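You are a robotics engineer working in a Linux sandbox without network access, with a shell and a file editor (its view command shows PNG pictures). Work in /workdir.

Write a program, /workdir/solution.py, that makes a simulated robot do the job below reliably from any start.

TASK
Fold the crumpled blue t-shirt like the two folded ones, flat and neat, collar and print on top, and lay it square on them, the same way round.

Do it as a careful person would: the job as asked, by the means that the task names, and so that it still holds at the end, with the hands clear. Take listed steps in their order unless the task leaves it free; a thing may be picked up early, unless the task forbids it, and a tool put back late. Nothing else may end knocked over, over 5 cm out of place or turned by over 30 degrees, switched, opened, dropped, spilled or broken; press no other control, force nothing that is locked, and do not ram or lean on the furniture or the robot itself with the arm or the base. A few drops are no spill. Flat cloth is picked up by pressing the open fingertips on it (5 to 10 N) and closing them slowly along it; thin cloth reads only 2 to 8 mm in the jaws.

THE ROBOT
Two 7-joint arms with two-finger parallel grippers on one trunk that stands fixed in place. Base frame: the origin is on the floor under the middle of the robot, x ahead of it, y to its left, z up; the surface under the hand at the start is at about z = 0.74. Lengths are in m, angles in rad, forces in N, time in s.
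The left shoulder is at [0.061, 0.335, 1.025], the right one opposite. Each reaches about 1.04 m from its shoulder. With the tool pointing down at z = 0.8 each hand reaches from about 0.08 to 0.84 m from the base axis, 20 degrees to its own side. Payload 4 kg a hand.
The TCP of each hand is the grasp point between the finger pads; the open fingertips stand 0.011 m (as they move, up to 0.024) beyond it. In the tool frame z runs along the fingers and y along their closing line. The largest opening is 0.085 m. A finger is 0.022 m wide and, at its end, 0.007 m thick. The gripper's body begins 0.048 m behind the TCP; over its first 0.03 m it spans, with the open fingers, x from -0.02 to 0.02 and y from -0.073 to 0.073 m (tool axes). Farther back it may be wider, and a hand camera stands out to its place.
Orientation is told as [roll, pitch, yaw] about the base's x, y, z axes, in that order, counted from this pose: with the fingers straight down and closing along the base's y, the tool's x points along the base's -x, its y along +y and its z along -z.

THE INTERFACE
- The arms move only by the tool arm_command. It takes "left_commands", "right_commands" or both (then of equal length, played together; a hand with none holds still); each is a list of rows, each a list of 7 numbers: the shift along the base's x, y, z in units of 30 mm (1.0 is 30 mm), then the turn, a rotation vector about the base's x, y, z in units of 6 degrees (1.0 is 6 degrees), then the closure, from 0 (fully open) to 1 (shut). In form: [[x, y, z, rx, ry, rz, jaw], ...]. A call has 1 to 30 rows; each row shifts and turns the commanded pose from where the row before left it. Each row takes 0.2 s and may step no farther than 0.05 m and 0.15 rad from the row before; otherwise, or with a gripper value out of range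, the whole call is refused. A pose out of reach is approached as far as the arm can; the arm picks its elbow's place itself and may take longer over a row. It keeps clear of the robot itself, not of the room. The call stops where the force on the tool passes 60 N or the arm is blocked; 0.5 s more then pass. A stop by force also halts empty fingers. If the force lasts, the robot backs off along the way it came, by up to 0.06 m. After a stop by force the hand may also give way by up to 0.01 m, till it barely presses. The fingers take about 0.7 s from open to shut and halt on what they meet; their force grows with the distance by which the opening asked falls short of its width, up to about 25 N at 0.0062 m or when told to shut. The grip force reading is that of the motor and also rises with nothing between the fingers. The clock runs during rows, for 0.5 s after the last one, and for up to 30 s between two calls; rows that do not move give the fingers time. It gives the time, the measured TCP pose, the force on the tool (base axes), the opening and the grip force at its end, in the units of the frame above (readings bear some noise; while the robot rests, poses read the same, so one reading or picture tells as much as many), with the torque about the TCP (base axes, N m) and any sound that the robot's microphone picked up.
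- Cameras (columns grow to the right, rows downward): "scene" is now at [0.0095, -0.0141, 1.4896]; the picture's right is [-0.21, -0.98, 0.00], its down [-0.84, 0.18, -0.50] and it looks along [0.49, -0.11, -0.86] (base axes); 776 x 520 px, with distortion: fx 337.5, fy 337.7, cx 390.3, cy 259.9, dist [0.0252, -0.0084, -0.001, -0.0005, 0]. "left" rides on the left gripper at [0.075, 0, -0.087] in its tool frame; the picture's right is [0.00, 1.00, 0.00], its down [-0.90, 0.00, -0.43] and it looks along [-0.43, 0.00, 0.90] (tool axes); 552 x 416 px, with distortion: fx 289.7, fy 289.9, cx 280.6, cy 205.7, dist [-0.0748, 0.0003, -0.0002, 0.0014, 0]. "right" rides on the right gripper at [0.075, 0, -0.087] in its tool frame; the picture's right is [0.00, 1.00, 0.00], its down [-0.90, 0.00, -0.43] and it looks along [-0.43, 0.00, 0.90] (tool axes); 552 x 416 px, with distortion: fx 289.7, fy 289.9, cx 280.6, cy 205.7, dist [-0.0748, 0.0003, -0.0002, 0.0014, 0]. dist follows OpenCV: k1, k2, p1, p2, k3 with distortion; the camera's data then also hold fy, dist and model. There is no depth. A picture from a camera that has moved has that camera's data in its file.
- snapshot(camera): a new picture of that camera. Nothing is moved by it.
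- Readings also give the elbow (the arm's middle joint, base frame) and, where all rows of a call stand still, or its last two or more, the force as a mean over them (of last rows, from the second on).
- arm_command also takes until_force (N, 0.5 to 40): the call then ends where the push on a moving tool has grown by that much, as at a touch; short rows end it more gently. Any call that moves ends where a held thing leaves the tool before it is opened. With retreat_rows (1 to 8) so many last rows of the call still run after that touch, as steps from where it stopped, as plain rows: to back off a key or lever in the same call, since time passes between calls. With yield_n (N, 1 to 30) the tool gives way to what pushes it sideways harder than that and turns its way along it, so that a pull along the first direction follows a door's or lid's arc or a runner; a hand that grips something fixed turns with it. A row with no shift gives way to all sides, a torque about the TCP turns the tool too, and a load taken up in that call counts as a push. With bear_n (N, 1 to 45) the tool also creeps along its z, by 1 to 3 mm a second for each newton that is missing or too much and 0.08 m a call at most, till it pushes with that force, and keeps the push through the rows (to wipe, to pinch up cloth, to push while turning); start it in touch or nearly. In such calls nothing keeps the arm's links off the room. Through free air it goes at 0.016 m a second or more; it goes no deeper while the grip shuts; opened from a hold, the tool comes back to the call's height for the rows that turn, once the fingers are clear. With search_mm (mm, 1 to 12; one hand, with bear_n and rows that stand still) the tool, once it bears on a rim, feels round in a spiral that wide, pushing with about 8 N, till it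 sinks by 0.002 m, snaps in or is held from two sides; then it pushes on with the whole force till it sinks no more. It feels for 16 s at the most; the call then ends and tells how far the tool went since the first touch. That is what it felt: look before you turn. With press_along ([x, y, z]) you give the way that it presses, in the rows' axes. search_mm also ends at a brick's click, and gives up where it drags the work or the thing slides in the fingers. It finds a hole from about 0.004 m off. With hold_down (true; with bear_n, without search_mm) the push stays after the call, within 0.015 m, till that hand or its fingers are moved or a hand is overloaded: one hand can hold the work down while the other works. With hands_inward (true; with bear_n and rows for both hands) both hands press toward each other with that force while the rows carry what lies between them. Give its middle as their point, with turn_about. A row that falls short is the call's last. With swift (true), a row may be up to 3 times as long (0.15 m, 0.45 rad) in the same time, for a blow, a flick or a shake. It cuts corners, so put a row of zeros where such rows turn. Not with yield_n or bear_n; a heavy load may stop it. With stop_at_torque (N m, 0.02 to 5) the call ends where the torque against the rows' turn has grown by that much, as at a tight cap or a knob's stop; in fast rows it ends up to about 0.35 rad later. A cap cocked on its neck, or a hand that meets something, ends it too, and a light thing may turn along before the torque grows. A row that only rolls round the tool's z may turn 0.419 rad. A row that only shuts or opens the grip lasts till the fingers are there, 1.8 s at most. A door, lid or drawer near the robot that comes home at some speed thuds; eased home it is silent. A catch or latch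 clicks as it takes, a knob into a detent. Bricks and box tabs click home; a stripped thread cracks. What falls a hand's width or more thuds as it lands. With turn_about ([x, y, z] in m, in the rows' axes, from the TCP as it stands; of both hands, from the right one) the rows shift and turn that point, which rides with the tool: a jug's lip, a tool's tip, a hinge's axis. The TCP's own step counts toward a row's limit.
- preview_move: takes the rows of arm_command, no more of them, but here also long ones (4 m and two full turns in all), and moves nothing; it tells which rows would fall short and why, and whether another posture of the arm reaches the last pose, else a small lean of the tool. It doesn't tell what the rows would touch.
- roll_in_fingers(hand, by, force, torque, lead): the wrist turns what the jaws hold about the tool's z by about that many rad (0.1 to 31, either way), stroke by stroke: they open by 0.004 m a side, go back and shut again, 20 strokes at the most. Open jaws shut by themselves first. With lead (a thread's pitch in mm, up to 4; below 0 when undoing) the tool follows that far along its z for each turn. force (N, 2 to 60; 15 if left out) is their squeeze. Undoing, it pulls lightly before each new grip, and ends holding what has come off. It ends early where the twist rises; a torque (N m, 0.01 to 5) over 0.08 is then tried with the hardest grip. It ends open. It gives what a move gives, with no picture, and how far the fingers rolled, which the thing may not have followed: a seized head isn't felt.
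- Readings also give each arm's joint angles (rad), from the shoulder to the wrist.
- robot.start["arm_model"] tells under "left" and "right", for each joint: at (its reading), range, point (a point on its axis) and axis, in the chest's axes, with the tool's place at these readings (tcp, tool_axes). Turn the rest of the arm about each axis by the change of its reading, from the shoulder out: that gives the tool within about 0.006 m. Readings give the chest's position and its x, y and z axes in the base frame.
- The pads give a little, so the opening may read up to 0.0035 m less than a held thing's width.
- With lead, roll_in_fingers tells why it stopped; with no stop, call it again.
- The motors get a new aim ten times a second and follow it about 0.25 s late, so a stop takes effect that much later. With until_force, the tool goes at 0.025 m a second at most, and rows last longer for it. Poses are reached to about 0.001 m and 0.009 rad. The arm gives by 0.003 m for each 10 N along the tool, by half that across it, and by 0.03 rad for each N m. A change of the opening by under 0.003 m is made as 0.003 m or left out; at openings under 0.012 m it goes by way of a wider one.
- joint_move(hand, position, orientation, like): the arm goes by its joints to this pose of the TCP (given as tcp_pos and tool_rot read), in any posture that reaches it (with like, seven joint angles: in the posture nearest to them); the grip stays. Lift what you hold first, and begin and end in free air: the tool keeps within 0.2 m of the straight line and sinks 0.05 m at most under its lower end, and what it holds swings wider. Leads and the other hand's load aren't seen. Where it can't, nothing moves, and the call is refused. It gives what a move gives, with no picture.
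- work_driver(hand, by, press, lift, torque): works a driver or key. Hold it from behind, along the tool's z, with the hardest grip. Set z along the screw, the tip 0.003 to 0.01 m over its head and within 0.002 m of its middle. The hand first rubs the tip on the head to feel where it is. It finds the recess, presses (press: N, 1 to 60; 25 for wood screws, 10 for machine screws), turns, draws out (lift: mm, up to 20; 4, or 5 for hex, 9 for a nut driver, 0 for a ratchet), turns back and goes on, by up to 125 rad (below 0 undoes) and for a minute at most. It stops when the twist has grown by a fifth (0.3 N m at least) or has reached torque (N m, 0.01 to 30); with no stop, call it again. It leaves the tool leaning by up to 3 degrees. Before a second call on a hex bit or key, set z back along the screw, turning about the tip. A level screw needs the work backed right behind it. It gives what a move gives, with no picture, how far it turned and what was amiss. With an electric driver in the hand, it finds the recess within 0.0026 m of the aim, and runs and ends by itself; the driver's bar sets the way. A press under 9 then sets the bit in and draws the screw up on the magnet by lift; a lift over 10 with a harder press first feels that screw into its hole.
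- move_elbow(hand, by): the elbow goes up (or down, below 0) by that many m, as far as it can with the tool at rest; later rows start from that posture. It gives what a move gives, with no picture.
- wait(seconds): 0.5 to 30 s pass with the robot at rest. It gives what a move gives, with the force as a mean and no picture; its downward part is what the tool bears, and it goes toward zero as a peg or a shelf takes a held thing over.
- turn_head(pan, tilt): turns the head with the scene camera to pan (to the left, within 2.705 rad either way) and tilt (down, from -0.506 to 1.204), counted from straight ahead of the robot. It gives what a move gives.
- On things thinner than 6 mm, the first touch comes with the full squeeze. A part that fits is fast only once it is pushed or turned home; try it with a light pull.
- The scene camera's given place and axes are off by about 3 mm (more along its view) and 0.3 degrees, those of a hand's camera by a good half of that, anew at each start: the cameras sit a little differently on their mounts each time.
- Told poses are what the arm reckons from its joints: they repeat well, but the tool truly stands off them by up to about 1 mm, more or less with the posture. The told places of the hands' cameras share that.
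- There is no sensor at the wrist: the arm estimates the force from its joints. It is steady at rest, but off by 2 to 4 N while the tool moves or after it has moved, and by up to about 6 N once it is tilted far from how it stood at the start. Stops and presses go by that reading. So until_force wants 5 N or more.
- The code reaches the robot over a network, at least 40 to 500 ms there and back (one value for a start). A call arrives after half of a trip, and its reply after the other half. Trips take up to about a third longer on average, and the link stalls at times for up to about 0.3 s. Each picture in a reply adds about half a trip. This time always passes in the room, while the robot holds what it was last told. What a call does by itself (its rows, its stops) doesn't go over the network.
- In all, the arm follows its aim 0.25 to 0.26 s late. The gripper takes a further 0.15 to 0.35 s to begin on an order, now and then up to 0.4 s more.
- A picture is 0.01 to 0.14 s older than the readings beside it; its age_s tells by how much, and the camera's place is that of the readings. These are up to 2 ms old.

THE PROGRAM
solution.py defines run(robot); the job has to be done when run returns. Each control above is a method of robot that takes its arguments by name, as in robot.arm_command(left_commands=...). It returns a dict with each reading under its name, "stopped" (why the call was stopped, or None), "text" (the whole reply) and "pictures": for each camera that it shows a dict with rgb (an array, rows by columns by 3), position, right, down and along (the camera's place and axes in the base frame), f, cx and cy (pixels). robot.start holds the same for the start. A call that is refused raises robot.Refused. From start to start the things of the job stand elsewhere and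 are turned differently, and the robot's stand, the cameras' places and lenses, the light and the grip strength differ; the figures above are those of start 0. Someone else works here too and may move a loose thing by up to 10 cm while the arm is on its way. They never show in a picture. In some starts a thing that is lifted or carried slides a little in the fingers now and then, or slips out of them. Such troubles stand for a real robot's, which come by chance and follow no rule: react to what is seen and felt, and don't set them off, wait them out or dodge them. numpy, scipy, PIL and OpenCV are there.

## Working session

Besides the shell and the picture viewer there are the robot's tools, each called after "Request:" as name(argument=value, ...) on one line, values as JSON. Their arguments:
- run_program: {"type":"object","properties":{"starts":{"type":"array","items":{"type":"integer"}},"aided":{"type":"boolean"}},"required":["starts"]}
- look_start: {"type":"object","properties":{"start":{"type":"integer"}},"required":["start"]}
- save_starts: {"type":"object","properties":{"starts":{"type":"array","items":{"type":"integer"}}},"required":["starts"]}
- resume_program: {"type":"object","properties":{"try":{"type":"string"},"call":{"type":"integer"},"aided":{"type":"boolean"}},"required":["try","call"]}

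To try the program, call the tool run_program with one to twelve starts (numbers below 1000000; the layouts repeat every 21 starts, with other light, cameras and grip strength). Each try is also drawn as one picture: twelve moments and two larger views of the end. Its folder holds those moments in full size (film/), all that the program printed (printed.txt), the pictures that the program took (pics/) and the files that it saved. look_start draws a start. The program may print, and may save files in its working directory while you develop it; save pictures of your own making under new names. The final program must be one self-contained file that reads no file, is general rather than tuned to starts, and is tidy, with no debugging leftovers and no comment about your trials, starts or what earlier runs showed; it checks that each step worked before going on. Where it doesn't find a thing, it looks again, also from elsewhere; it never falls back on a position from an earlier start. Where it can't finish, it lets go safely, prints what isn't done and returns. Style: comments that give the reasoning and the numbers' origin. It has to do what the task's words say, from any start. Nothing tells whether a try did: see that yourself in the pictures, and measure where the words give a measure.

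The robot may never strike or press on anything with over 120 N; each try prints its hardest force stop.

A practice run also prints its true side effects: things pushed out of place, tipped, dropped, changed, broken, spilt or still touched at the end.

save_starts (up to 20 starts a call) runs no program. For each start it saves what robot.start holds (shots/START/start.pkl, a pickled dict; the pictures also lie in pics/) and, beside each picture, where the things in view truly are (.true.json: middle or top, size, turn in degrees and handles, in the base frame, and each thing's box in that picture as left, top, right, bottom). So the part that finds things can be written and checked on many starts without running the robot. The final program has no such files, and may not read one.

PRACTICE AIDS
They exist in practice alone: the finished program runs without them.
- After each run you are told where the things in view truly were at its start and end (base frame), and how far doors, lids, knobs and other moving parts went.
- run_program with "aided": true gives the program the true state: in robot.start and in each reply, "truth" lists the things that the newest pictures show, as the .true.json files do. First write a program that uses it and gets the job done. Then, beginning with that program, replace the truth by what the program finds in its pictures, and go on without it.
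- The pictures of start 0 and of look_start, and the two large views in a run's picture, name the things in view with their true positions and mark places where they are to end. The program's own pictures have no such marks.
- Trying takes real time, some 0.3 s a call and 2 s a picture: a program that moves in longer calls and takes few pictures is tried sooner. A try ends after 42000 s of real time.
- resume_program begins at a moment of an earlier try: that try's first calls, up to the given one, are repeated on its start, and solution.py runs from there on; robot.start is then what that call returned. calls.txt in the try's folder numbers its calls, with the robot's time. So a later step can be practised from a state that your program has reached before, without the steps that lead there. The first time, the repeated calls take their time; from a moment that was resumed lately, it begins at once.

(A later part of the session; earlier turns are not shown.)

```bash
cd /workdir; cat dev/c_see.py dev/d_shirt.py
```

```text
# ---------------------------------------------------------------- seeing

# Pictures are resampled into a view from above. A cell is about a pixel of the scene camera.
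CELL, FAR_X, LEFT_Y = 0.002, 1.25, 0.52
GRID = np.stack(np.meshgrid(np.arange(FAR_X, 0.10, -CELL), np.arange(LEFT_Y, -0.56, -CELL), indexing="ij"), -1)


def project(picture, points):
    """Pixel columns and rows of points in the base frame, with OpenCV's lens distortion."""
    ray = points - np.asarray(picture["position"])
    depth = np.maximum(ray @ np.asarray(picture["along"]), 1e-3)
    x, y = ray @ np.asarray(picture["right"]) / depth, ray @ np.asarray(picture["down"]) / depth
    k1, k2, p1, p2, k3 = picture["dist"]
    r2 = x * x + y * y
    gain = 1 + r2 * (k1 + r2 * (k2 + r2 * k3))
    column = (x * gain + 2 * p1 * x * y + p2 * (r2 + 2 * x * x)) * picture["f"] + picture["cx"]
    row = (y * gain + p1 * (r2 + 2 * y * y) + 2 * p2 * x * y) * picture["fy"] + picture["cy"]
    return np.where(r2 < 3, column, -1e4), np.where(r2 < 3, row, -1e4)


def top_view(picture, height):
    """The picture as seen from above, true to scale for what lies at this height over the table."""
    column, row = project(picture, np.dstack([GRID, np.full(GRID.shape[:2], TABLE + height)]))
    return cv2.remap(picture["rgb"], column.astype("f4"), row.astype("f4"), cv2.INTER_LINEAR)


def disc(radius):
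    size = 2 * int(round(radius / CELL)) + 1
    return cv2.getStructuringElement(cv2.MORPH_ELLIPSE, (size, size))


def morph(mask, operation, radius):
    return cv2.morphologyEx(mask.astype("u1"), operation, disc(radius)) > 0


def cells(points):
    """Column and row in the top view."""
    points = np.asarray(points)
    return np.stack([LEFT_Y - points[..., 1], FAR_X - points[..., 0]], -1) / CELL


def region(polygon):
    mask = np.zeros(GRID.shape[:2], "u1")
    return cv2.fillPoly(mask, [np.round(cells(polygon) * 16).astype("i4")], 1, shift=4) > 0


class View:
    """Masks of the cloth and of its print in a top view."""

    def __init__(self, picture, height):
        self.rgb = top_view(picture, height)
        smooth = cv2.GaussianBlur(self.rgb.astype("f4"), (0, 0), 0.7) + 3
        # Blue over red cancels light and shade; taking off the table's value cancels the colour cast.
        blueness = np.log(smooth[..., 2] / smooth[..., 0])
        near_cloth = morph(blueness > 0.5, cv2.MORPH_DILATE, 0.04) & ~morph(blueness > 0.2, cv2.MORPH_DILATE, 0.01)
        near_cloth &= self.rgb.any(-1)
        if near_cloth.any():
            blueness -= np.median(blueness[near_cloth])
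        # The cloth is about 1.2 bluer than the table; a pixel half on each reads 0.45.
        self.blue = morph((blueness > 0.45) & (smooth[..., 2] > 1.08 * smooth[..., 1]), cv2.MORPH_OPEN, CELL)
        within = morph(self.blue, cv2.MORPH_CLOSE, 0.04)
        self.yellow = morph(self.blue, cv2.MORPH_DILATE, 0.02) & (blueness < -0.25) & (GRID[..., 1] > -0.47)
        whitish = morph(within & (blueness > 0.15), cv2.MORPH_OPEN, 2 * CELL)
        lettered = within & morph(self.yellow, cv2.MORPH_DILATE, 0.01)
        self.cloth = ndi.binary_fill_holes(morph(self.blue | self.yellow | lettered | whitish, cv2.MORPH_CLOSE, 2 * CELL))
        self.grey = smooth.mean(-1)
        # The print is white and yellow: three times as red as the cloth around it, and more.
        self.light = smooth[..., 0] / cv2.medianBlur(np.clip(smooth[..., 0], 1, 255).astype("u1"), 31)
        self.ink = morph(self.cloth, cv2.MORPH_ERODE, 0.008) & (self.light > 2)


def pieces(mask, least):
    """The connected parts of a mask with at least this area, the largest first."""
    labels, _ = ndi.label(mask)
    sizes = np.bincount(labels.ravel())[1:] * CELL ** 2
    return [labels == i + 1 for i in np.argsort(-sizes) if sizes[i] >= least]


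Corner = collections.namedtuple("Corner", "point inward angle index")


class Outline:
    """The outline of a mask, counter-clockwise, with its corners."""

    def __init__(self, mask):
        self.mask, self.points = mask, GRID[mask]
        self.centre, self.area = self.points.mean(0), mask.sum() * CELL ** 2
        contours = cv2.findContours(mask.astype("u1"), cv2.RETR_EXTERNAL, cv2.CHAIN_APPROX_NONE)[0]
        column, row = max(contours, key=len)[:, 0].T
        edge = ndi.gaussian_filter1d(GRID[row, column], 1.0, axis=0, mode="wrap")
        if cv2.contourArea(edge.astype("f4"), True) < 0:
            edge = edge[::-1]
        self.edge = resample(np.vstack([edge, edge[:1]]), CELL)
        self.tree = cKDTree(self.edge)

    def corners(self, arm=0.026, widest=2.4):
        """(point, inward direction, angle) wherever the outline is sharpest, over arms this long."""
        k = int(arm / CELL)
        back, ahead = (np.roll(self.edge, shift, 0) - self.edge for shift in (k, -k))
        angle = (heading(back.T) - heading(ahead.T)) % (2 * np.pi)
        sharpest = (angle <= ndi.minimum_filter1d(angle, 2 * k - 1, mode="wrap")) & (angle < widest)
        return [Corner(self.edge[i], toward(heading(ahead[i]) + angle[i] / 2), angle[i], i)
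                for i in np.nonzero(sharpest)[0]]

    def gap(self, points):
        return self.tree.query(points)[0]


def front_edge(picture, before):
    """The table's front edge: the first long step from bright to dark, coming from x = before."""
    grey = np.log(cv2.GaussianBlur(top_view(picture, 0).astype("f4").mean(2), (0, 0), 1) + 8)
    step = np.median((grey[:-4] - grey[4:])[:, np.abs(GRID[0, :, 1]) < 0.3], axis=1)
    x = GRID[2:-2, 0, 0]
    found = np.nonzero((x < before) & (step > 0.15))[0]
    return x[found[0] + np.argmax(step[found[0]:found[0] + 4])] if len(found) else None


# ---------------------------------------------------------------- the shirt and the pile

# The flat shirt's outline, measured in pictures: u from the hem to the collar, v from its middle line.
HEM, ARMPIT, CUFF, SLEEVE, SHOULDER, COLLAR, NAPE = np.array(
    [(0, 0.15), (0.24, 0.157), (0.232, 0.195), (0.312, 0.246), (0.382, 0.133), (0.43, 0.053), (0.416, 0)])
HALF_OUTLINE = np.array([(0, 0), HEM, ARMPIT, CUFF, SLEEVE, SHOULDER, (0.416, 0.066), COLLAR, NAPE])
OUTLINE = np.vstack([resample(HALF_OUTLINE, 0.006), resample(HALF_OUTLINE[::-1] * [1, -1], 0.006)])
# A folded shirt of the pile, measured likewise. Its print is a wheel with a line of text below it.
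FOLDED_LENGTH, FOLDED_WIDTH, PILE_HEIGHT = 0.225, 0.186, 0.041
WHEEL_RADIUS, WHEEL_U, WHEEL_BELOW_MIDDLE = 0.044, 0.283, 0.034
TEXT_BELOW_WHEEL, TEXT_SIZE = 0.065, (0.024, 0.132)
FOLD_V = FOLDED_WIDTH / 2
GAP_LIMIT = 0.03


class Frame:
    """Coordinates on the table: u along a heading, v to its left (or to its right, with side -1)."""

    def __init__(self, origin, angle, side=1):
        self.origin, self.angle, self.side = np.asarray(origin, float), angle, side
        self.axes = np.array([toward(angle), side * leftward(toward(angle))])

    def world(self, points):
        return self.origin + np.asarray(points) @ self.axes

    def local(self, points):
        return (np.asarray(points)[..., :2] - self.origin) @ self.axes.T

    def fitted(self, model, outline, turning=True):
        """This frame, shifted and turned till the model's points lie on the outline."""
        frame = self
        for limit in np.linspace(0.04, 0.008, 25):
            points = frame.world(model)
            gap, index = outline.tree.query(points)
            weight = 1 / (1 + (gap / limit) ** 2)[:, None] ** 2
            targets = outline.edge[index]
            start, end = ((weight * p).sum(0) / weight.sum() for p in (points, targets))
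            spread = (weight * (points - start)).T @ (targets - end)
            turn = np.arctan2(spread[0, 1] - spread[1, 0], np.trace(spread)) if turning else 0.0
            frame = Frame(Frame(end, turn).world(frame.origin - start), frame.angle + turn, frame.side)
        return frame


def rectangle(length, width, centre=(0, 0)):
    return centre + np.array([(-1, -1), (1, -1), (1, 1), (-1, 1)]) * [length / 2, width / 2]


def find_side(outline):
    """The hem corner and the sleeve tip of a side of the shirt that lies free, or None.

    From the one to the other the outline runs straight to the notch of the armpit and then round
    the cuff. These lengths and angles are compared with those of a side that lies loosely, each in
    units of how much it varies there. Of two good sides the one nearer to the robot is taken.
    """
    def depth(part, way):
        return way * (part - part[0]) @ leftward(unit(part[-1] - part[0]))

    sides = []
    for hem, sleeve in itertools.permutations(outline.corners(widest=2.3), 2):
        for way in (1, -1):
            steps = way * (sleeve.index - hem.index) % len(outline.edge)
            if not 0.28 < steps * CELL < 0.46:
                continue
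            path = outline.edge[(hem.index + way * np.arange(steps + 1)) % len(outline.edge)]
            notch = int(np.clip(np.argmax(depth(path, way)), 5, steps - 5))
            seen, usual, spread = np.array([
                (dist(hem.point, sleeve.point), 0.30, 0.025),
                (notch * CELL, 0.22, 0.025),                            # side seam
                (np.abs(depth(path[:notch], way)).max(), 0.004, 0.008),  # its bow
                (depth(path, way)[notch], 0.06, 0.015),                 # depth of the armpit
                ((steps - notch) * CELL, 0.128, 0.02),                  # round the cuff
                (-depth(path[notch:], way).min(), 0.018, 0.01),         # the cuff's corner
                (hem.angle, 1.8, 0.25),
                (sleeve.angle, 1.9, 0.25)]).T
            error = np.sum(((seen - usual) / spread) ** 2)
            if error < 16:      # twice the number of measures
                sides.append((error + 30 * path[:, 0].mean(), hem, sleeve))
    return min(sides, key=lambda side: side[0])[1:] if sides else None


def find_print(view, within=True):
    """The frame of a print whose wheel lies in this mask: from its hub toward the collar; or None."""
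    light = (np.clip(view.light - 1, 0, 2) / 2 + ~view.blue) * view.cloth
    size = int(0.06 / CELL)
    off_rim = np.abs(CELL * np.hypot(*np.mgrid[-size:size + 1, -size:size + 1]) - WHEEL_RADIUS)
    rim, beside = off_rim < 0.003, np.abs(off_rim - 0.009) < 0.002
    score = cv2.filter2D(light.astype("f4"), -1, (rim / rim.sum() - beside / beside.sum()).astype("f4"))
    score *= within
    peak = (score > 0.9 * score.max()) & (dist(GRID, GRID.reshape(-1, 2)[score.argmax()]) < 0.01)
    if score.max() < 0.5:       # a whole rim scores over 1
        return None
    wheel = GRID[peak].mean(0)
    radius = dist(GRID, wheel)
    letters = GRID[(view.yellow | view.ink) & (radius > WHEEL_RADIUS + 0.008) & (radius < 0.11)]
    if len(letters) < 60:       # the whole line covers about 400 cells
        return None

    def on_line(angle):
        u, v = (2 * (Frame(wheel, angle).local(letters) + [TEXT_BELOW_WHEEL, 0]) / TEXT_SIZE).T
        return np.sum(np.exp(-u ** 2 - v ** 8))

    angle = max(heading(wheel - letters.mean(0)) + np.arange(-0.4, 0.4, 0.005), key=on_line)
    return Frame(wheel, angle)


def find_pile(picture, within=True):
    """The frame of the pile, from its middle toward its collar, or None."""
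    badge = find_print(View(picture, PILE_HEIGHT), within)
    return badge and Frame(badge.world((WHEEL_BELOW_MIDDLE, 0)), badge.angle)


def reach(points, axis, sign, at):
    """How far these points go along +-u or +-v, within 0.015 m of a value of the other coordinate."""
    return sign * np.max(sign * points[np.abs(points[:, 1 - axis] - at) < 0.015, axis], initial=-1)


def find_body(view, outline):
    """The frame of a shirt that lies open and print up, its v toward a smooth side; or None."""
    badge = find_print(view, outline.mask)
    if badge is None or outline.area < 0.11:
        return None, None
    model = OUTLINE[(OUTLINE[:, 1] > -0.06) & (OUTLINE[:, 1] < 0.16)]
    fits = []
    for side in (1, -1):
        frame = Frame(badge.world((-WHEEL_U, 0)), badge.angle, side).fitted(model, outline)
        gaps = outline.gap(frame.world(model))
        print("body", side, frame.origin, round(np.degrees(frame.angle), 1), "gaps", np.percentile(gaps, [50, 90, 100]),
              "wheel", frame.local(badge.origin), round(np.degrees(wrap(badge.angle - frame.angle)), 1), "area", round(outline.area, 4))
        fits.append((gaps.max() + 0.005 * frame.axes[1, 0], frame))
    gap, frame = min(fits, key=lambda fit: fit[0])
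    return (frame, 0) if gap < GAP_LIMIT else (None, None)


def find_strip(view, outline):
    badge = find_print(view, outline.mask)
    model = np.c_[OUTLINE[:, 0], np.clip(OUTLINE[:, 1], -FOLD_V, FOLD_V)]
    frame = Frame(badge.world((-WHEEL_U, 0)), badge.angle).fitted(model, outline)
    print("strip gaps", np.percentile(outline.gap(frame.world(model)), [50, 90, 100]), "wheel", frame.local(badge.origin))
    return frame


def seen_on_table(picture, points):
    """Where points in the air appear in a top view of the table."""
    eye, points = np.asarray(picture["position"]), np.asarray(points)
    return (eye + (points - eye) * (eye[2] - TABLE) / (eye[2] - points[..., 2:]))[..., :2]
```

```bash
cd /workdir; cat dev/e_job.py dev/z_debug.py
```

```text
# ---------------------------------------------------------------- the job

PARK = {"left": np.array([0.66, 0.20, 1.04]), "right": np.array([0.66, -0.40, 1.02])}
PARK_STANCE = [0.35, 0, 0]
PARK_JOINTS = {"left": [0.3, 0.5, 0.1, 1.2, 0, 1.1, -0.25], "right": [-0.15, 0.45, 0, 1.35, 0, 1.0, 0.15]}
PINCH_GAP = 0.04
INSET = 0.015
MIDDLE_Y = -0.21


class Setback(Exception):
    """A step did not come out as it should."""


class Job:
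    def __init__(self, robot):
        self.robot, self.arms = robot, Arms(robot)
        self.pile = self.front = self.picture = self.view = None

    # ------------------------------------------------------------ looking

    def snapshot(self, camera="scene"):
        self.picture = self.robot.snapshot(camera=camera)["pictures"][camera]
        return self.picture

    def survey(self):
        for hand in ("right", "left"):
            self.arms.swing_to(hand, PARK[hand], PARK_STANCE, PARK_JOINTS[hand])
        self.robot.turn_head(pan=-0.2, tilt=0.85)
        self.pile = find_pile(self.snapshot())
        self.front = front_edge(self.picture, self.pile.origin[0])
        print("pile", self.pile.origin, np.degrees(self.pile.angle), "front", self.front)

    def look(self, fresh=True, height=0.005):
        if fresh:
            self.snapshot()
        self.view = View(self.picture, height)
        corners = self.pile.world(rectangle(FOLDED_LENGTH + 0.02, FOLDED_WIDTH + 0.03))
        box = np.vstack([corners, seen_on_table(self.picture, [above(c, PILE_HEIGHT) for c in corners])])
        hidden = region(cv2.convexHull(box.astype("f4"))[:, 0])
        parts = pieces(self.view.cloth & ~hidden & (GRID[..., 1] > -0.53), 0.004)
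        if not parts:
            raise Setback("the shirt is not in sight")
        return Outline(parts[0])

    # ------------------------------------------------------------ gripping

    def holding(self):
        return [h for h in HANDS if self.arms.pose[h][6] == 0 and self.arms.opening(h) > 0.0008]

    def play(self, hands=()):
        done = self.arms.run()
        if not done:
            raise Setback("a move was cut short")
        if not set(hands) <= set(self.holding()):
            raise Setback("the cloth is not in the fingers")

    def pinch(self, spots, facings, weight=0.8, drift=(0, 0), gap=PINCH_GAP, depth=0.002):
        arms = self.arms
        stances = choose_stances(arms.last(), {h: above(spots[h], 0) for h in spots}, facings, level=weight)

        def step(height, part=0.0, **how):
            arms.to({h: above(spots[h] + part * np.asarray(drift), height + 0.010 * np.sin(dist(stances[h][:2], 0)))
                     for h in spots}, stances=stances, **how)

        step(0.06, speed=0.6, opening=gap)
        step(0.011, rows=1)
        step(-depth, rows=1)
        step(-depth - 0.001, rows=1)
        for k, opening in enumerate(np.linspace(gap, 0.013, 4)[1:]):
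            step(-depth + 0.001 * (-1) ** k, k / 3, rows=1, opening=opening)
        for opening in (0.0045, 0.0045, 0.0):
            arms.by(spots, 0, rows=1, opening=opening)
        self.play(spots)

    def pinch_corners(self, corners):
        self.pinch({h: c.point + INSET * c.inward for h, c in corners.items()},
                   {h: heading(c.inward) for h, c in corners.items()})

    def pinch_line(self, ends, **how):
        """Pinches a ridge along the line between two points; gives the hand that has the first."""
        first = "left" if ends[0][1] > ends[1][1] else "right"
        self.pinch({first: ends[0], other(first): ends[1]}, dict.fromkeys(HANDS, heading(ends[1] - ends[0])), 6, **how)
        return first

    def let_go(self, hands, away=(0, 0), gap=PINCH_GAP, rise=0.06):
        self.arms.by(hands, 0, rows=1, opening=gap)
        self.arms.by(hands, np.r_[away, 0.03], rows=1)
        self.arms.by(hands, [0, 0, rise], rows=1)

    def put_down(self, hands):
        arms = self.arms
        if hands:
            arms.to({h: above(arms.tip(h), min(arms.tip(h)[2] - TABLE, 0.025)) for h in hands})
            self.let_go(hands)

    def park(self, hands=HANDS):
        """Ends the queued moves with the hands out of the view, and unwinds an arm that needs it."""
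        arms = self.arms
        arms.to({h: PARK[h] for h in hands}, 0.6, stances={h: PARK_STANCE for h in hands})
        there = arms.run()
        if not there:
            arms.by(hands, [0, 0, 0.1], opening=PINCH_GAP)
            arms.run()
        for hand in hands:
            if not there or np.abs(np.subtract(arms.reading[hand + "_joint angles"], PARK_JOINTS[hand])).max() > 1.2:
                arms.swing_to(hand, PARK[hand], PARK_STANCE, PARK_JOINTS[hand])

    def span(self):
        return dist(self.arms.tip("left"), self.arms.tip("right"))

    def carry(self, middle, height, span, angle=np.pi / 2, **how):
        """Takes both hands to a level line of this heading (right to left); they turn with it."""
        turn = wrap(angle - heading(self.arms.tip("left") - self.arms.tip("right")))
        self.arms.to({h: above(middle + side * span / 2 * toward(angle), height) for h, side in zip(HANDS, (1, -1))},
                     turn=turn, **how)

    def clear(self):
        arms = self.arms
        held = self.holding()
        if held and max(arms.tip(h)[2] for h in held) > TABLE + 0.1:
            shift = np.array([self.front + 0.3, MIDDLE_Y]) - np.mean([arms.tip(h)[:2] for h in held], 0)
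            arms.to({h: above(arms.tip(h)[:2] + shift, arms.tip(h)[2] - TABLE) for h in held})
        self.put_down(held)
        arms.by(HANDS, [0, 0, 0.05], opening=PINCH_GAP)
        self.park()

    # ------------------------------------------------------------ spreading

    def take_ends(self, shirt):
        arms = self.arms
        tip = min(shirt.corners(widest=3), key=lambda c: c.angle)
        self.pinch({"right": tip.point + INSET * tip.inward}, {"right": 0.0})
        x = max(self.front + 0.17, 0.48)
        arms.by(["right"], [0, 0, 0.1])
        arms.to({"right": (x, -0.03, TABLE + 0.51)}, 0.4, turn=-arms.last()["right"][5])
        arms.by(["right"], [0, -0.01, -0.01], rows=1)
        arms.to({"right": (x, -0.12, TABLE + 0.40)}, 0.4)
        arms.to({"right": (x, -0.41, TABLE + 0.16)}, 0.4)
        self.play(["right"])
        cloth = self.look().points
        end = cloth[np.argmax(cloth[:, 1])]
        inward = unit(cloth[dist(cloth, end) < 0.03].mean(0) - end)
        self.pinch({"left": end + INSET * inward}, {"left": 0.0})

    def stretch_and_lay(self):
        start = np.array([max(self.front + 0.05, 0.42), -0.2])
        self.carry(start, 0.42, min(self.span() + 0.01, 0.5), speed=0.35)
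        self.play(HANDS)
        self.carry(start, 0.42, 0.54, speed=0.05)
        self.arms.run(until_force=5)
        span = self.span() - 0.015
        print("span", span)
        drop = np.clip(0.79 - span, 0.3, 0.42)
        self.carry(start + [0.01, 0], drop, span)
        self.carry(start + [drop + 0.03, 0], 0.04, span)
        self.play(HANDS)

    def open_up(self, shirt):
        self.take_ends(shirt)
        self.stretch_and_lay()
        for hand in HANDS:
            if find_side(self.look()):
                break
            self.put_down([hand])
            self.play()
            self.pinch_corners({hand: min(self.look().corners(), key=lambda c: c.point[0])})
            self.stretch_and_lay()
        self.put_down(HANDS)
        self.play()

    def lay_by_side(self, shirt, hem, sleeve):
        hem_hand = "left" if hem.point[1] > sleeve.point[1] else "right"
        print_up = (self.view.ink & shirt.mask).sum() > 40
        self.pinch_corners({hem_hand: hem, other(hem_hand): sleeve})
        left, right = (self.arms.tip(h)[:2] for h in HANDS)
        outward = np.sign(leftward(left - right) @ (shirt.centre - right))
        way = outward if print_up else -outward
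        print("side lay", way, "ink", (self.view.ink & shirt.mask).sum(), "span", self.span())
        y = MIDDLE_Y + (0.015 if hem_hand == "left" else -0.015)
        near = max(self.front + 0.04, 0.33) if way < 0 else np.clip(self.front - 0.02, 0.31, 0.5)
        start, end = ((near, y), (near + 0.51, y))[::int(way)]
        span = np.clip(self.span(), 0.295, 0.31)
        self.arms.by(HANDS, [0, 0, 0.1])
        self.carry(start + np.array([0.04 * way, 0]), 0.33, span) if way > 0 else None
        self.carry(start, 0.49, span)
        self.carry(start + np.array([0.01 * way, 0]), 0.47, span, rows=2)
        self.carry(end, 0.015, span)
        self.play(HANDS)
        self.let_go(HANDS)
        self.park()

    # ------------------------------------------------------------ folding

    def fold_line(self, frame, shirt):
        """The ends of the next side fold, by the nearest features: the hem's corner and the collar."""
        u, v = OUTLINE.T
        hem = frame.fitted(OUTLINE[(u < 0.1) & (v > 0.03)], shirt, turning=False)
        neck = frame.fitted(OUTLINE[(u > 0.3) & (v > -0.075) & (v < 0.11)], shirt, turning=False)
        ends = np.array([hem.world((0.013, FOLD_V)), neck.world((0.385, FOLD_V))])
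        print("fold line", frame.local(ends).ravel())
        return ends

    def fold_sides(self, frame, shirt):
        self.pinch_line(self.fold_line(frame, shirt))
        left, right = (self.arms.tip(h)[:2] for h in HANDS)
        way = -np.sign(leftward(left - right) @ (shirt.centre - right))     # +1: the body lies beyond the hands
        span = self.span() + 0.007
        y = MIDDLE_Y + 0.02 * np.sign(-frame.axes[0, 1])
        end = np.array([max(self.front + 0.06, 0.45) + (0 if way > 0 else 0.16), y])
        self.arms.by(HANDS, [0, 0, 0.05])
        paths = {
            "A": ((-0.01, 0.36, 0.3, 0), (0.0, 0.35, 0.03, 0), (0.22, 0.2, 0.25, 0), (0.18, 0.165, 0.15, 0), (0.03, 0.03, 0.2, 0.6), (0, 0.014, 0.15, 0.6)),
            "B": ((0.0, 0.36, 0.3, 0), (0.01, 0.35, 0.03, 0), (0.18, 0.175, 0.25, 0), (0.03, 0.03, 0.2, 0.6), (0, 0.014, 0.15, 0.6)),
            "C": ((-0.01, 0.36, 0.3, 0), (0.0, 0.35, 0.03, 0), (0.2, 0.19, 0.25, 0), (0.19, 0.13, 0.15, 0), (0.03, 0.03, 0.2, 0.6), (0, 0.014, 0.15, 0.6)),
        }
        for name in ("BCA", "CAB", "ABC", "BCA")[START % 4]:
            print("lay", name)
            for k, (back, height, speed, lean) in enumerate(paths[name]):
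                self.carry(end + [way * back, 0], height, span, speed=speed, lean=(lean * way, 0))
                if name == "B" and k in (1, 2): self.play(HANDS); self.snapshot()  #DEV
            self.play(HANDS)
            self.snapshot()  #DEV
        self.let_go(HANDS, (-0.02 * way, 0), 0.03)
        self.park()

    def halve_and_stack(self, frame, shirt):
        arms, cloth = self.arms, frame.local(shirt.points)
        self.pile = pile = find_pile(self.picture, dist(GRID, self.pile.origin) < 0.15) or self.pile
        sides = np.array([[reach(cloth, 1, s, u) for u in (0.03, 0.12, 0.2, 0.28, 0.36)] for s in (1, -1)])
        print("strip", sides.ravel(), cloth[:, 0].min(), cloth[:, 0].max())
        u = cloth[:, 0].max() - FOLDED_LENGTH
        left = frame.side * frame.axes[1]
        ends = sorted(frame.world([(u, sides[0, 2] - 0.018), (u, sides[1, 2] + 0.018)]), key=lambda p: -p @ left)
        self.pinch(dict(zip(HANDS, ends)), dict.fromkeys(HANDS, frame.angle + np.pi / 2), 4, gap=0.045, depth=0.001)
        span, middle = self.span(), np.mean(ends, 0)
        self.carry(middle, 0.27, span, frame.angle + np.pi / 2, speed=0.2)
        final = pile.angle + np.pi / 2
        turn = wrap(pile.angle - frame.angle)
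        start = pile.world((FOLDED_LENGTH / 2 + 0.02, 0))
        for part in (0.33, 0.67, 1):
            self.carry(middle + part * (start - middle), 0.29, span, final - (1 - part) * turn, speed=0.25, lean=0.5 * part * pile.axes[0])
            if part < 1: self.play(HANDS)
        self.play(HANDS)
        self.snapshot()
        for u, height, lean, speed in ((FOLDED_LENGTH - 0.01, 0.2, 0.6, 0.12), (0.05, 0.04, 0.7, 0.15), (0.018, 0.016, 0.7, 0.1)):
            self.carry(pile.world((u - FOLDED_LENGTH / 2, 0)), PILE_HEIGHT + height, span, final, speed=speed, lean=lean * pile.axes[0])
        self.play(HANDS)
        self.snapshot()
        self.let_go(HANDS, -0.02 * pile.axes[0], 0.03, 0.02)
        self.park()
        self.snapshot()
        self.peek(pile.origin)

    def peek(self, at):
        self.arms.to({"left": above(at + [0.08, -0.03], 0.25)}, 0.6, stances={"left": [0.0, 0, 0]}, opening=0.07)
        self.arms.run()
        self.robot.snapshot(camera="left")

    def work(self):
        self.survey()
        shirt, lays = self.look(fresh=False), 0
        for _ in range(5):
            try:
                frame, folded = find_body(self.view, shirt)
                side = find_side(shirt)
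                if frame and folded == 0:
                    self.fold_sides(frame, shirt)
                    shirt = self.look()
                    return self.halve_and_stack(find_strip(self.view, shirt), shirt)
                elif side and lays < 3:
                    lays += 1
                    self.lay_by_side(shirt, *side)
                else:
                    lays = 0
                    self.open_up(shirt)
            except Setback as trouble:
                print("Setback:", trouble)
                self.clear()
            shirt = self.look()


def run(robot):
    Job(robot).work()

import os, sys, time
class Spy:
    def __init__(s, robot):
        s.r = robot; s.start = robot.start; s.Refused = robot.Refused; s.n = 0; s.t0 = time.time()
    def __getattr__(s, name):
        f = getattr(s.r, name)
        def call(**kw):
            fr = sys._getframe(1); names = []
            while fr and len(names) < 4: names.append(fr.f_code.co_name); fr = fr.f_back
            r = f(**kw); s.n += 1; s.last = r
            rows = max([len(kw.get(h + '_commands', [])) for h in HANDS])
            print(f"#{s.n} [{time.time()-s.t0:.0f}s t={r.get('time_s')}] {name} {'<'.join(n for n in names if n not in ('run','<module>'))} {rows or ''} {r.get('stopped') or ''}")
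            if name in ('arm_command', 'joint_move', 'wait'):
                for h in HANDS:
                    if name == 'arm_command' and h + '_commands' not in kw: continue
                    R = Rotation.from_euler('xyz', r[h + '_tool_rot']) * TOOL_DOWN; x, y, z = R.as_matrix().T
                    print('    ', h[0], (r[h + '_tcp_pos'] + TIP * z).round(4), f'face {np.arctan2(y[0], -y[1]):.2f} z {z[0]:.2f},{z[1]:.2f}', 'F', r[h + '_wrist_force'], 'o', r[h + '_opening'], r[h + '_grasp_force'], 'elb', np.round(r[h + '_elbow'], 2))
                for l in r['text'].split('\n'):
                    if 'reach' in l or 'sound' in l or 'left the' in l or 'short' in l: print('     !!', l[:300])
            if name == 'snapshot':
                for t in r.get('truth', []) or []:
                    if t.get('name') == 'blue t-shirt': print('     T', t.get('own_corners'), t.get('neck'), t.get('lies_open'), t.get('top_z'))
            return r
        return call
try: START = int(os.getcwd().split('start')[-1].split('_')[0])
except Exception: START = 0
_run = run
def run(robot):
    np.set_printoptions(suppress=True, precision=3, linewidth=200)
    try: _run(Spy(robot))
    finally: print('\n'.join([' ' * 150] * 40))
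```

```bash
cd /workdir; ls runs; ls runs/012_start3 runs/012_start3/*; cat dev/log.sh dev/fake.py dev/y_resume.py dev/tops.py dev/mont.py dev/load.py dev/t11.py
```

```text
002_start0
003_start0
003_start2
003_start3
003_start5
004_start0
004_start4
005_start0
005_start1
005_start10
005_start11
005_start2
005_start3
005_start4
005_start5
005_start6
005_start7
005_start8
005_start9
006_start1
006_start2
006_start4
006_start5
007_start0
007_start10
007_start4
007_start5
008_start12
008_start18
008_start19
008_start5
009_start0
009_start12
009_start19
009_start5
010_start12
011_start0
012_start10
012_start16
012_start3
012_start9
runs/012_start3/calls.txt
runs/012_start3/film.png
runs/012_start3/printed.txt
runs/012_start3/solution.py

runs/012_start3:
calls.txt
film
film.png
pics
printed.txt
solution.py

runs/012_start3/film:
00_0s.png
01_16s.png
02_26s.png
03_38s.png
04_50s.png
05_60s.png
06_71s.png
07_82s.png
08_88s.png
09_102s.png
10_115s.png
11_120s.png

runs/012_start3/pics:
000_left.json
000_left.png
000_right.json
000_right.png
000_scene.json
000_scene.png
006_scene.json
006_scene.png
010_scene.json
010_scene.png
017_scene.json
017_scene.png
019_scene.json
019_scene.png
025_scene.json
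025_scene.png
029_scene.json
029_scene.png
031_scene.json
031_scene.png
033_scene.json
033_scene.png
036_scene.json
036_scene.png
039_scene.json
039_scene.png
041_scene.json
041_scene.png
048_scene.json
048_scene.png
050_scene.json
050_scene.png
052_scene.json
052_scene.png
054_left.json
054_left.png
# log.sh RUN : compact log
for d in runs/$1_start*; do echo "=== $d"; grep -v '^ *$' $d/printed.txt | grep -vE '^     T|snapshot|joint_move swing_to<survey|turn_head' | awk '/^     [lr] /{for(i=1;i<=NF;i++) if($i=="o"&&$(i+1)<0.015) printf " %s:%s/%s",$1,$(i+1),$(i+2); next} {printf "\n%s", substr($0,1,170)}' | sed 's/arm_command //; s/play<//; s/<work//; s/\[[0-9]*s t=/[/; s/the force on the tool changed.*as [a-z]*//'; echo; done
"""Dry run: a kinematic stand-in that replays saved pictures, to catch coding errors. usage: fake.py start pic1 pic2 ..."""
import sys,pickle,glob,numpy as np,copy; sys.path.insert(0,'dev'); sys.path.insert(0,'.')
from u import loadpic
from scipy.spatial.transform import Rotation as R
from kin import Arm,DOWN
import os
P,K=(3,0.2) if os.environ.get('M','3')=='3' else (1,0.03)
class Refused(Exception): pass
class Fake:
    Refused=Refused
    def __init__(s,k,pics):
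        s.start=pickle.load(open(f'shots/{k}/start.pkl','rb')); s.s={a:b for a,b in s.start.items() if a!='pictures'}; s.s['text']=''; s.s['stopped']=None; s.pics=pics
        s.arm={h:Arm(s.start['arm_model'][h]) for h in ('left','right')}
    def arm_command(s,**kw):
        for h in ('left','right'):
            rows=kw.get(h+'_commands')
            if rows is None: continue
            assert 1<=len(rows)<=30
            a=s.arm[h]; half=np.diff(a.rng)[:,0]/2; mid=a.rng.mean(1); log=[]
            for r in rows:
                lim=3 if kw.get('swift') else 1
                assert np.linalg.norm(r[:3])*0.03<=0.05*lim and np.linalg.norm(r[3:6])*np.radians(6)<=0.15*lim,r
                for _ in range(2):
                    s.s[h+'_tcp_pos']=np.array(s.s[h+'_tcp_pos'])+np.array(r[:3])*0.015
                    rr=R.from_rotvec(np.array(r[3:6])*np.radians(3))*R.from_euler('xyz',s.s[h+'_tool_rot']); s.s[h+'_tool_rot']=rr.as_euler('xyz')
                    a.q=a.solve(a.q,s.s[h+'_tcp_pos'],rr.as_matrix()@DOWN,k=K,ref=lambda q:-np.sign(q-mid)*np.abs((q-mid)/half)**P/half*9,n=4)
                    x,_,_,pts=a.fk(a.q); log.append((pts[3,1],abs(a.q[1]),np.linalg.norm(x-s.s[h+'_tcp_pos']),np.max((np.abs(a.q-mid)/half)[[0,1,2,4,5,6]]),pts[3,0]))
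                s.s[h+'_elbow']=pts[3]; s.s[h+'_joint angles']=list(a.q)
                if os.environ.get('V')==h: print('        ',np.round(a.q,2),'w',np.round(pts[5],2),'e',np.round(pts[3],2))
                s.s[h+'_opening']=max(0.003,0.085*(1-r[6]))
            n=len(rows); log=np.array(log); w=[]
            if h=='left' and log[:,0].max()>0.33: w.append(f'elbow y {log[:,0].max():.2f}')
            if log[:,1].min()<0.2: w.append(f'j2 {log[:,1].min():.2f}')
            if log[:,2].max()>0.004: w.append(f'short {log[:,2].max():.3f} row {log[:,2].argmax()//2}')
            if log[:,3].max()>0.85: w.append(f'limit {log[:,3].max():.2f}')
            if log[:,4].min()<0.08: w.append(f'elbow x {log[:,4].min():.2f}')
            if w: print('     WARN',h,*w)
        s.s['time_s']=round(s.s['time_s']+0.2*n+1,1)
        return dict(s.s)
    def joint_move(s,hand,position,orientation,like=None):
        s.s[hand+'_tcp_pos']=np.array(position); s.s[hand+'_tool_rot']=orientation; a=s.arm[hand]; a.q=a.solve(np.array(like,float),np.array(position),R.from_euler('xyz',orientation).as_matrix()@DOWN,n=40); print('q',a.q); return dict(s.s)
    def turn_head(s,**k): return dict(s.s)
    def wait(s,**k): return dict(s.s)
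    def snapshot(s,camera):
        f=s.pics.pop(0) if len(s.pics)>1 else s.pics[0]
        return dict(s.s,pictures={camera:loadpic(f[:-4])})
import solution
solution.run(Fake(int(sys.argv[1]),sys.argv[2:]))

FRONT = {0: 0.186, 12: 0.248, 19: 0.394, 5: 0.496}

def lay_by_hem(self):
    y = MIDDLE_Y
    end = max(self.front + 0.05, 0.36)
    self.carry((end + 0.2, y), 0.3, min(self.span() + 0.02, 0.26))
    self.carry((end + 0.38, y), 0.47, 0.255)
    self.play(HANDS)
    self.carry((end + 0.38, y), 0.47, 0.33, speed=0.05)
    self.arms.run(until_force=5)
    span = self.span() - 0.012
    print("hem span", span)
    self.snapshot()
    self.carry((end + 0.49, y), 0.46, span)
    self.carry((end + 0.47, y), 0.45, span, rows=2)
    self.carry((end + 0.05, y), 0.04, span)
    self.carry((end, y), 0.01, span, speed=0.2)
    self.play(HANDS)
    self.snapshot()
    self.let_go(HANDS)
    self.park()

def run(robot):
    global GAP_LIMIT
    job = Job(robot); job.front = FRONT[START]
    job.pile = find_pile(job.snapshot(), GRID[..., 1] > 0.08)
    print("pile", job.pile.origin)
    shirt = job.look(fresh=False)
    if START == 0:
        GAP_LIMIT = 0.06
        job.fold_second_side(find_body(job.view, shirt)[0], shirt)
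        shirt = job.look()
        job.halve_and_stack(find_body(job.view, shirt)[0], shirt)
    else:
        hem, sleeve = find_side(shirt)
        job.put_down(["right"])
        job.pinch_corners({"right": hem})
        lay_by_hem(job)
        shirt = job.look()
        find_body(job.view, shirt)
import sys; sys.path.insert(0,'dev')
from u import *
# tops.py cols res x0 x1 y0 y1 z files
cols=int(sys.argv[1]); res,x0,x1,y0,y1,z=map(float,sys.argv[2:8]); ims=[]
for f in sys.argv[8:]:
    p=loadpic(f[:-4]); im=top(p,z,x0,x1,y0,y1,res)[:,:,::-1].copy()
    g=np.percentile(im,95); im=np.clip((im/g)**0.8*235,0,255).astype('u1')
    im=grid(im,x1,y1,res); cv2.putText(im,f.replace('runs/','').replace('pics/',''),(40,im.shape[0]-6),0,0.45,(0,0,255),1); ims.append(im)
while len(ims)%cols: ims.append(ims[0]*0)
cv2.imwrite('dev/m.jpg',np.vstack([np.hstack(ims[i:i+cols]) for i in range(0,len(ims),cols)]),[1,90])
import sys,glob,cv2,numpy as np
# usage: mont.py cols scale files...
cols=int(sys.argv[1]); sc=float(sys.argv[2]); fs=sys.argv[3:]
ims=[]
for f in fs:
    im=cv2.imread(f); im=cv2.resize(im,None,fx=sc,fy=sc,interpolation=cv2.INTER_AREA if sc<1 else cv2.INTER_CUBIC)
    cv2.putText(im,f.replace('runs/','').replace('pics/',''),(4,14),0,0.45,(0,0,255),1); ims.append(im)
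H=max(i.shape[0] for i in ims); W=max(i.shape[1] for i in ims); R=(len(ims)+cols-1)//cols
out=np.zeros((H*R,W*cols,3),'u1')
for k,i in enumerate(ims): out[k//cols*H:k//cols*H+i.shape[0],k%cols*W:k%cols*W+i.shape[1]]=i
cv2.imwrite('dev/m.jpg',out,[1,88])
import sys,glob,json,time,pickle,re; sys.path.insert(0,'dev')
exec(''.join(open(f'dev/{n}.py').read() for n in ('a_base','b_arms','c_see','d_shirt')))
from u import loadpic
np.set_printoptions(suppress=True,precision=4,linewidth=200)
def px(q): return cells(q).round().astype(int)
exec(open('dev/load.py').read())
# pile accuracy on all survey-like pictures, and body fits
for k in range(20):
    p=loadpic(f'shots/{k}/pics/000_scene'); T=json.load(open(f'shots/{k}/pics/000_scene.true.json'))
    T=T if isinstance(T,list) else T['things']
    t=max([t for t in T if t['name'].startswith('folded')],key=lambda t:t['centre'][2])
    f=find_pile(p)
    print(k, None if f is None else (Frame(t['centre'][:2],f.angle).local(f.origin).round(4), round(np.degrees(f.angle)-90-t['yaw'],1)))
for f in sorted(glob.glob('runs/009_start*/pics/*scene.png')):
    if '000_' in f: continue
    p=loadpic(f[:-4]); v=View(p,0.005)
    ps=pieces(v.cloth&(GRID[...,1]<0.1)&(GRID[...,1]>-0.53),0.004)
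    if ps and find_print(v,ps[0]): print(f[5:],end=' '); find_body(v,Outline(ps[0]))
```

```bash
cd /workdir; sh dev/log.sh 012 | cut -c1-220 | head -330
```

```text
=== runs/012_start10

pile [0.513 0.227] 29.53326664970846 front 0.18999999999999906
#5 [27.2] pinch<take_ends 13  r:0.0061/5.1
#6 [32.0] take_ends<open_up 16  r:0.0023/25.4
#8 [36.1] pinch<take_ends 13  l:0.004/25.6
#9 [39.2] stretch_and_lay<open_up 7  l:0.0036/26.0 r:0.0023/25.5
#10 [41.7] stretch_and_lay<open_up 8 stopped in row 6 (right hand): ; the commanded pose now  l:0.004/25.7 r:0.0023/26.0
span 0.4567380020347831
#11 [45.1] stretch_and_lay<open_up 12  l:0.0036/25.5 r:0.0023/25.8
#13 [47.9] open_up 4 
#15 [57.7] pinch<pinch_corners 12  l:0.0044/6.6 r:0.0036/25.6
side lay -1.0 ink 64 span 0.30929900430185353
#16 [64.6] lay_by_side 25  l:0.004/6.1 r:0.0036/26.1
#17 [68.2] park<lay_by_side 7 
body 1 [0.417 0.011] -66.5 gaps [0.002 0.008 0.015] wheel [0.274 0.007] -1.6 area 0.1332
body -1 [0.448 0.022] -70.6 gaps [0.002 0.006 0.015] wheel [0.272 0.006] 2.5 area 0.1332
fold line [0.015 0.091 0.381 0.101]
#19 [77.9] pinch<pinch_line 14  l:0.0044/5.3 r:0.0036/16.1
lay A
#20 [85.4] fold_sides 26  l:0.004/4.0 r:0.0032/16.7
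lay B
#22 [89.0] fold_sides 9  l:0.004/3.8 r:0.0032/16.2
#24 [92.0] fold_sides 5  l:0.004/4.4 r:0.0032/16.8
#26 [95.7] fold_sides 8  l:0.004/4.4 r:0.0032/16.2
lay C
#28 [103.0] fold_sides 25  l:0.004/4.2 r:0.0032/17.3
#30 [106.7] park<fold_sides 9 
strip gaps [0.006 0.013 0.025] wheel [0.285 0.017]
strip [ 0.082  0.096  0.088  0.088  0.083 -0.095 -0.088 -0.084 -0.085 -0.091] -0.020040631837985278 0.43251168957202707
#32 [117.6] pinch<halve_and_stack 14  l:0.0048/26.6 r:0.004/7.4
#33 [122.2] halve_and_stack 14  l:0.0044/26.2 r:0.0032/6.0
#34 [124.3] halve_and_stack 6  l:0.0044/25.4 r:0.0032/6.4
#35 [126.6] halve_and_stack 7  l:0.004/25.7 r:0.0032/5.6
#37 [131.4] halve_and_stack 16  l:0.004/25.7 r:0.0032/5.7
#39 [135.9] park<halve_and_stack 9 
#41 [137.8] peek<halve_and_stack 2 
=== runs/012_start16

pile [0.684 0.197] -23.991518565354077 front 0.39399999999999924
#5 [22.0] pinch<take_ends 13  r:0.0023/42.2
#6 [26.0] take_ends<open_up 16  r:0.0023/42.4
#8 [34.6] pinch<take_ends 13  l:0.0049/5.2
#9 [36.8] stretch_and_lay<open_up 7  l:0.0029/42.9 r:0.0023/43.1
#10 [39.7] stretch_and_lay<open_up 8 stopped in row 6 (right hand): ; the commanded pose now  l:0.0029/42.8 r:0.0023/43.3
span 0.4702805812470456
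#11 [43.2] stretch_and_lay<open_up 13  l:0.0029/42.6 r:0.0023/42.6
#13 [45.8] open_up 4 
#15 [55.1] pinch<pinch_corners 12  l:0.004/6.4 r:0.0032/42.9
side lay -1.0 ink 123 span 0.24028986715235046
#16 [62.2] lay_by_side 26  l:0.004/5.9 r:0.0032/42.6
#17 [65.8] park<lay_by_side 7 
body 1 [0.557 0.025] -77.5 gaps [0.011 0.048 0.057] wheel [0.286 0.014] -4.0 area 0.1254
body -1 [0.566 0.018] -75.3 gaps [0.004 0.039 0.049] wheel [0.276 0.004] -6.2 area 0.1254
#19 [71.0] pinch<pinch_corners 13  l:0.0029/43.0 r:0.0036/42.3
side lay -1.0 ink 415 span 0.2954696164559073
#20 [78.5] lay_by_side 28  l:0.0029/42.7 r:0.0036/42.4
#21 [82.0] park<lay_by_side 7 
body 1 [0.559 0.027] -76.4 gaps [0.009 0.047 0.056] wheel [0.285 0.005] -2.9 area 0.125
body -1 [0.569 0.013] -75.4 gaps [0.008 0.029 0.042] wheel [0.269 0.006] -3.9 area 0.125
#23 [87.2] pinch<pinch_corners 13  l:0.0036/42.5 r:0.0036/42.9
side lay -1.0 ink 427 span 0.29309148569004134
#24 [94.8] lay_by_side 28  l:0.0036/42.9 r:0.0036/42.8
#25 [98.3] park<lay_by_side 7 
body 1 [0.55  0.035] -75.3 gaps [0.007 0.059 0.079] wheel [ 0.287 -0.   ] -0.4 area 0.1245
body -1 [0.56  0.018] -73.9 gaps [0.008 0.029 0.041] wheel [0.268 0.012] -1.8 area 0.1245
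#27 [107.1] pinch<take_ends 12  r:0.0049/5.9
#28 [111.5] take_ends<open_up 17  r:0.0049/5.7
#30 [120.3] pinch<take_ends 12  l:0.0043/5.0
#31 [123.2] stretch_and_lay<open_up 7  l:0.002/42.2 r:0.0049/6.5
#32 [126.4] stretch_and_lay<open_up 7  l:0.002/43.0 r:0.0052/7.5
span 0.525
#33 [129.9] stretch_and_lay<open_up 12  l:0.002/42.3 r:0.0049/6.8
#35 [133.5] open_up 5 
=== runs/012_start3

pile [0.491 0.255] 4.087179747387177 front 0.28999999999999915
#5 [21.7] pinch<take_ends 14  r:0.0027/19.4
#6 [25.7] take_ends<open_up 16  r:0.0024/19.9
#8 [29.7] pinch<take_ends 13  l:0.0035/19.9
#9 [32.1] stretch_and_lay<open_up 7  l:0.0035/20.0 r:0.0024/20.1
#10 [34.8] stretch_and_lay<open_up 7 stopped in row 6 (left hand): ; the commanded pose now l l:0.0035/20.0 r:0.0024/19.8
span 0.47774525090744874
#11 [38.2] stretch_and_lay<open_up 13  l:0.0035/19.6 r:0.0024/19.4
#13 [41.0] open_up 4 
#15 [50.2] pinch<pinch_corners 12  l:0.0041/2.9 r:0.0043/4.6
side lay -1.0 ink 186 span 0.2528952640690034
#16 [57.0] lay_by_side 25  l:0.0041/2.2 r:0.0043/4.8
#17 [60.4] park<lay_by_side 7 
body 1 [0.457 0.024] -74.4 gaps [0.006 0.031 0.049] wheel [ 0.283 -0.   ] -0.9 area 0.1323
body -1 [0.462 0.014] -73.0 gaps [0.004 0.017 0.022] wheel [0.273 0.009] -2.3 area 0.1323
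fold line [0.019 0.094 0.373 0.107]
#19 [65.7] pinch<pinch_line 14  l:0.0041/20.5 r:0.0035/19.7
lay B
#20 [68.5] fold_sides 10  l:0.0035/19.3 r:0.0035/19.9
#22 [71.3] fold_sides 5  l:0.0035/19.8 r:0.0035/19.5
#24 [74.7] fold_sides 8  l:0.0035/19.4 r:0.0035/19.8
lay C
#26 [81.5] fold_sides 25  l:0.0035/20.1 r:0.0035/19.6
lay A
#28 [88.3] fold_sides 25  l:0.0035/19.8 r:0.0035/19.2
#30 [91.4] park<fold_sides 9 
strip gaps [0.003 0.008 0.022] wheel [0.297 0.016]
strip [ 0.117  0.099  0.094  0.091  0.09  -0.099 -0.096 -0.089 -0.088 -0.093] -0.004830924279435158 0.4307311606436361
#32 [102.3] pinch<halve_and_stack 14  l:0.0065/7.9 r:0.0059/5.7
#33 [106.5] halve_and_stack 13  l:0.0049/19.6 r:0.0041/20.0
#34 [108.7] halve_and_stack 5  l:0.0049/20.0 r:0.0041/19.9
#35 [110.6] halve_and_stack 5  l:0.0049/19.9 r:0.0041/20.3
#37 [114.5] halve_and_stack 14  l:0.0049/20.0 r:0.0035/20.0
#39 [118.6] park<halve_and_stack 9 
#41 [119.8] peek<halve_and_stack 2 
=== runs/012_start9

pile [0.448 0.226] 14.09013950607364 front 0.2479999999999991
#5 [26.1] pinch<take_ends 13  r:0.004/3.2
#6 [30.7] take_ends<open_up 16  r:0.0023/37.6
#8 [39.2] pinch<take_ends 13  l:0.0052/4.2
#9 [41.4] stretch_and_lay<open_up 7  l:0.0029/37.8 r:0.002/37.6
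#10 [43.9] stretch_and_lay<open_up 6 stopped in row 5 (left hand): ; the commanded pose now l l:0.0029/37.5 r:0.002/36.9
span 0.4833381155033737
#11 [47.3] stretch_and_lay<open_up 13  l:0.0029/37.5 r:0.002/37.6
#13 [50.5] open_up 4 
#15 [60.0] pinch<pinch_corners 12  l:0.0029/5.0 r:0.004/10.8
side lay -1.0 ink 100 span 0.28907470051957374
#16 [66.6] lay_by_side 25  l:0.0023/3.4 r:0.004/10.2
#17 [70.0] park<lay_by_side 7 
body 1 [0.427 0.005] -67.9 gaps [0.006 0.014 0.02 ] wheel [0.271 0.01 ] -6.4 area 0.1295
body -1 [0.463 0.023] -72.9 gaps [0.003 0.011 0.018] wheel [0.275 0.006] -1.4 area 0.1295
fold line [0.024 0.092 0.377 0.103]
#19 [75.7] pinch<pinch_line 14  l:0.0032/28.8 r:0.0032/37.6
lay C
#20 [83.2] fold_sides 26  l:0.0032/28.5 r:0.0032/37.7
lay A
#22 [90.3] fold_sides 25  l:0.0032/28.6 r:0.0032/37.7
lay B
#24 [93.4] fold_sides 9  l:0.0032/28.4 r:0.0032/37.9
#26 [96.0] fold_sides 5  l:0.0032/28.1 r:0.0032/37.7
#28 [99.5] fold_sides 8  l:0.0032/29.0 r:0.0032/37.3
#30 [103.6] park<fold_sides 9 
strip gaps [0.007 0.02  0.029] wheel [0.289 0.008]
strip [ 0.074  0.088  0.089  0.083  0.076 -0.092 -0.088 -0.087 -0.087 -0.092] -0.011172856624203907 0.42932060203538813
#32 [114.0] pinch<halve_and_stack 14  l:0.0023/37.9 r:0.0036/12.3
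#33 [118.2] halve_and_stack 13  l:0.0023/37.7 r:0.0029/10.5
#34 [120.1] halve_and_stack 5  l:0.0023/38.0 r:0.0029/9.1
#35 [122.8] halve_and_stack 6  l:0.0023/37.4 r:0.0029/9.3
#37 [126.7] halve_and_stack 14  l:0.0023/37.5 r:0.0029/9.8
#39 [130.4] park<halve_and_stack 9 
#41 [132.0] peek<halve_and_stack 2 
```

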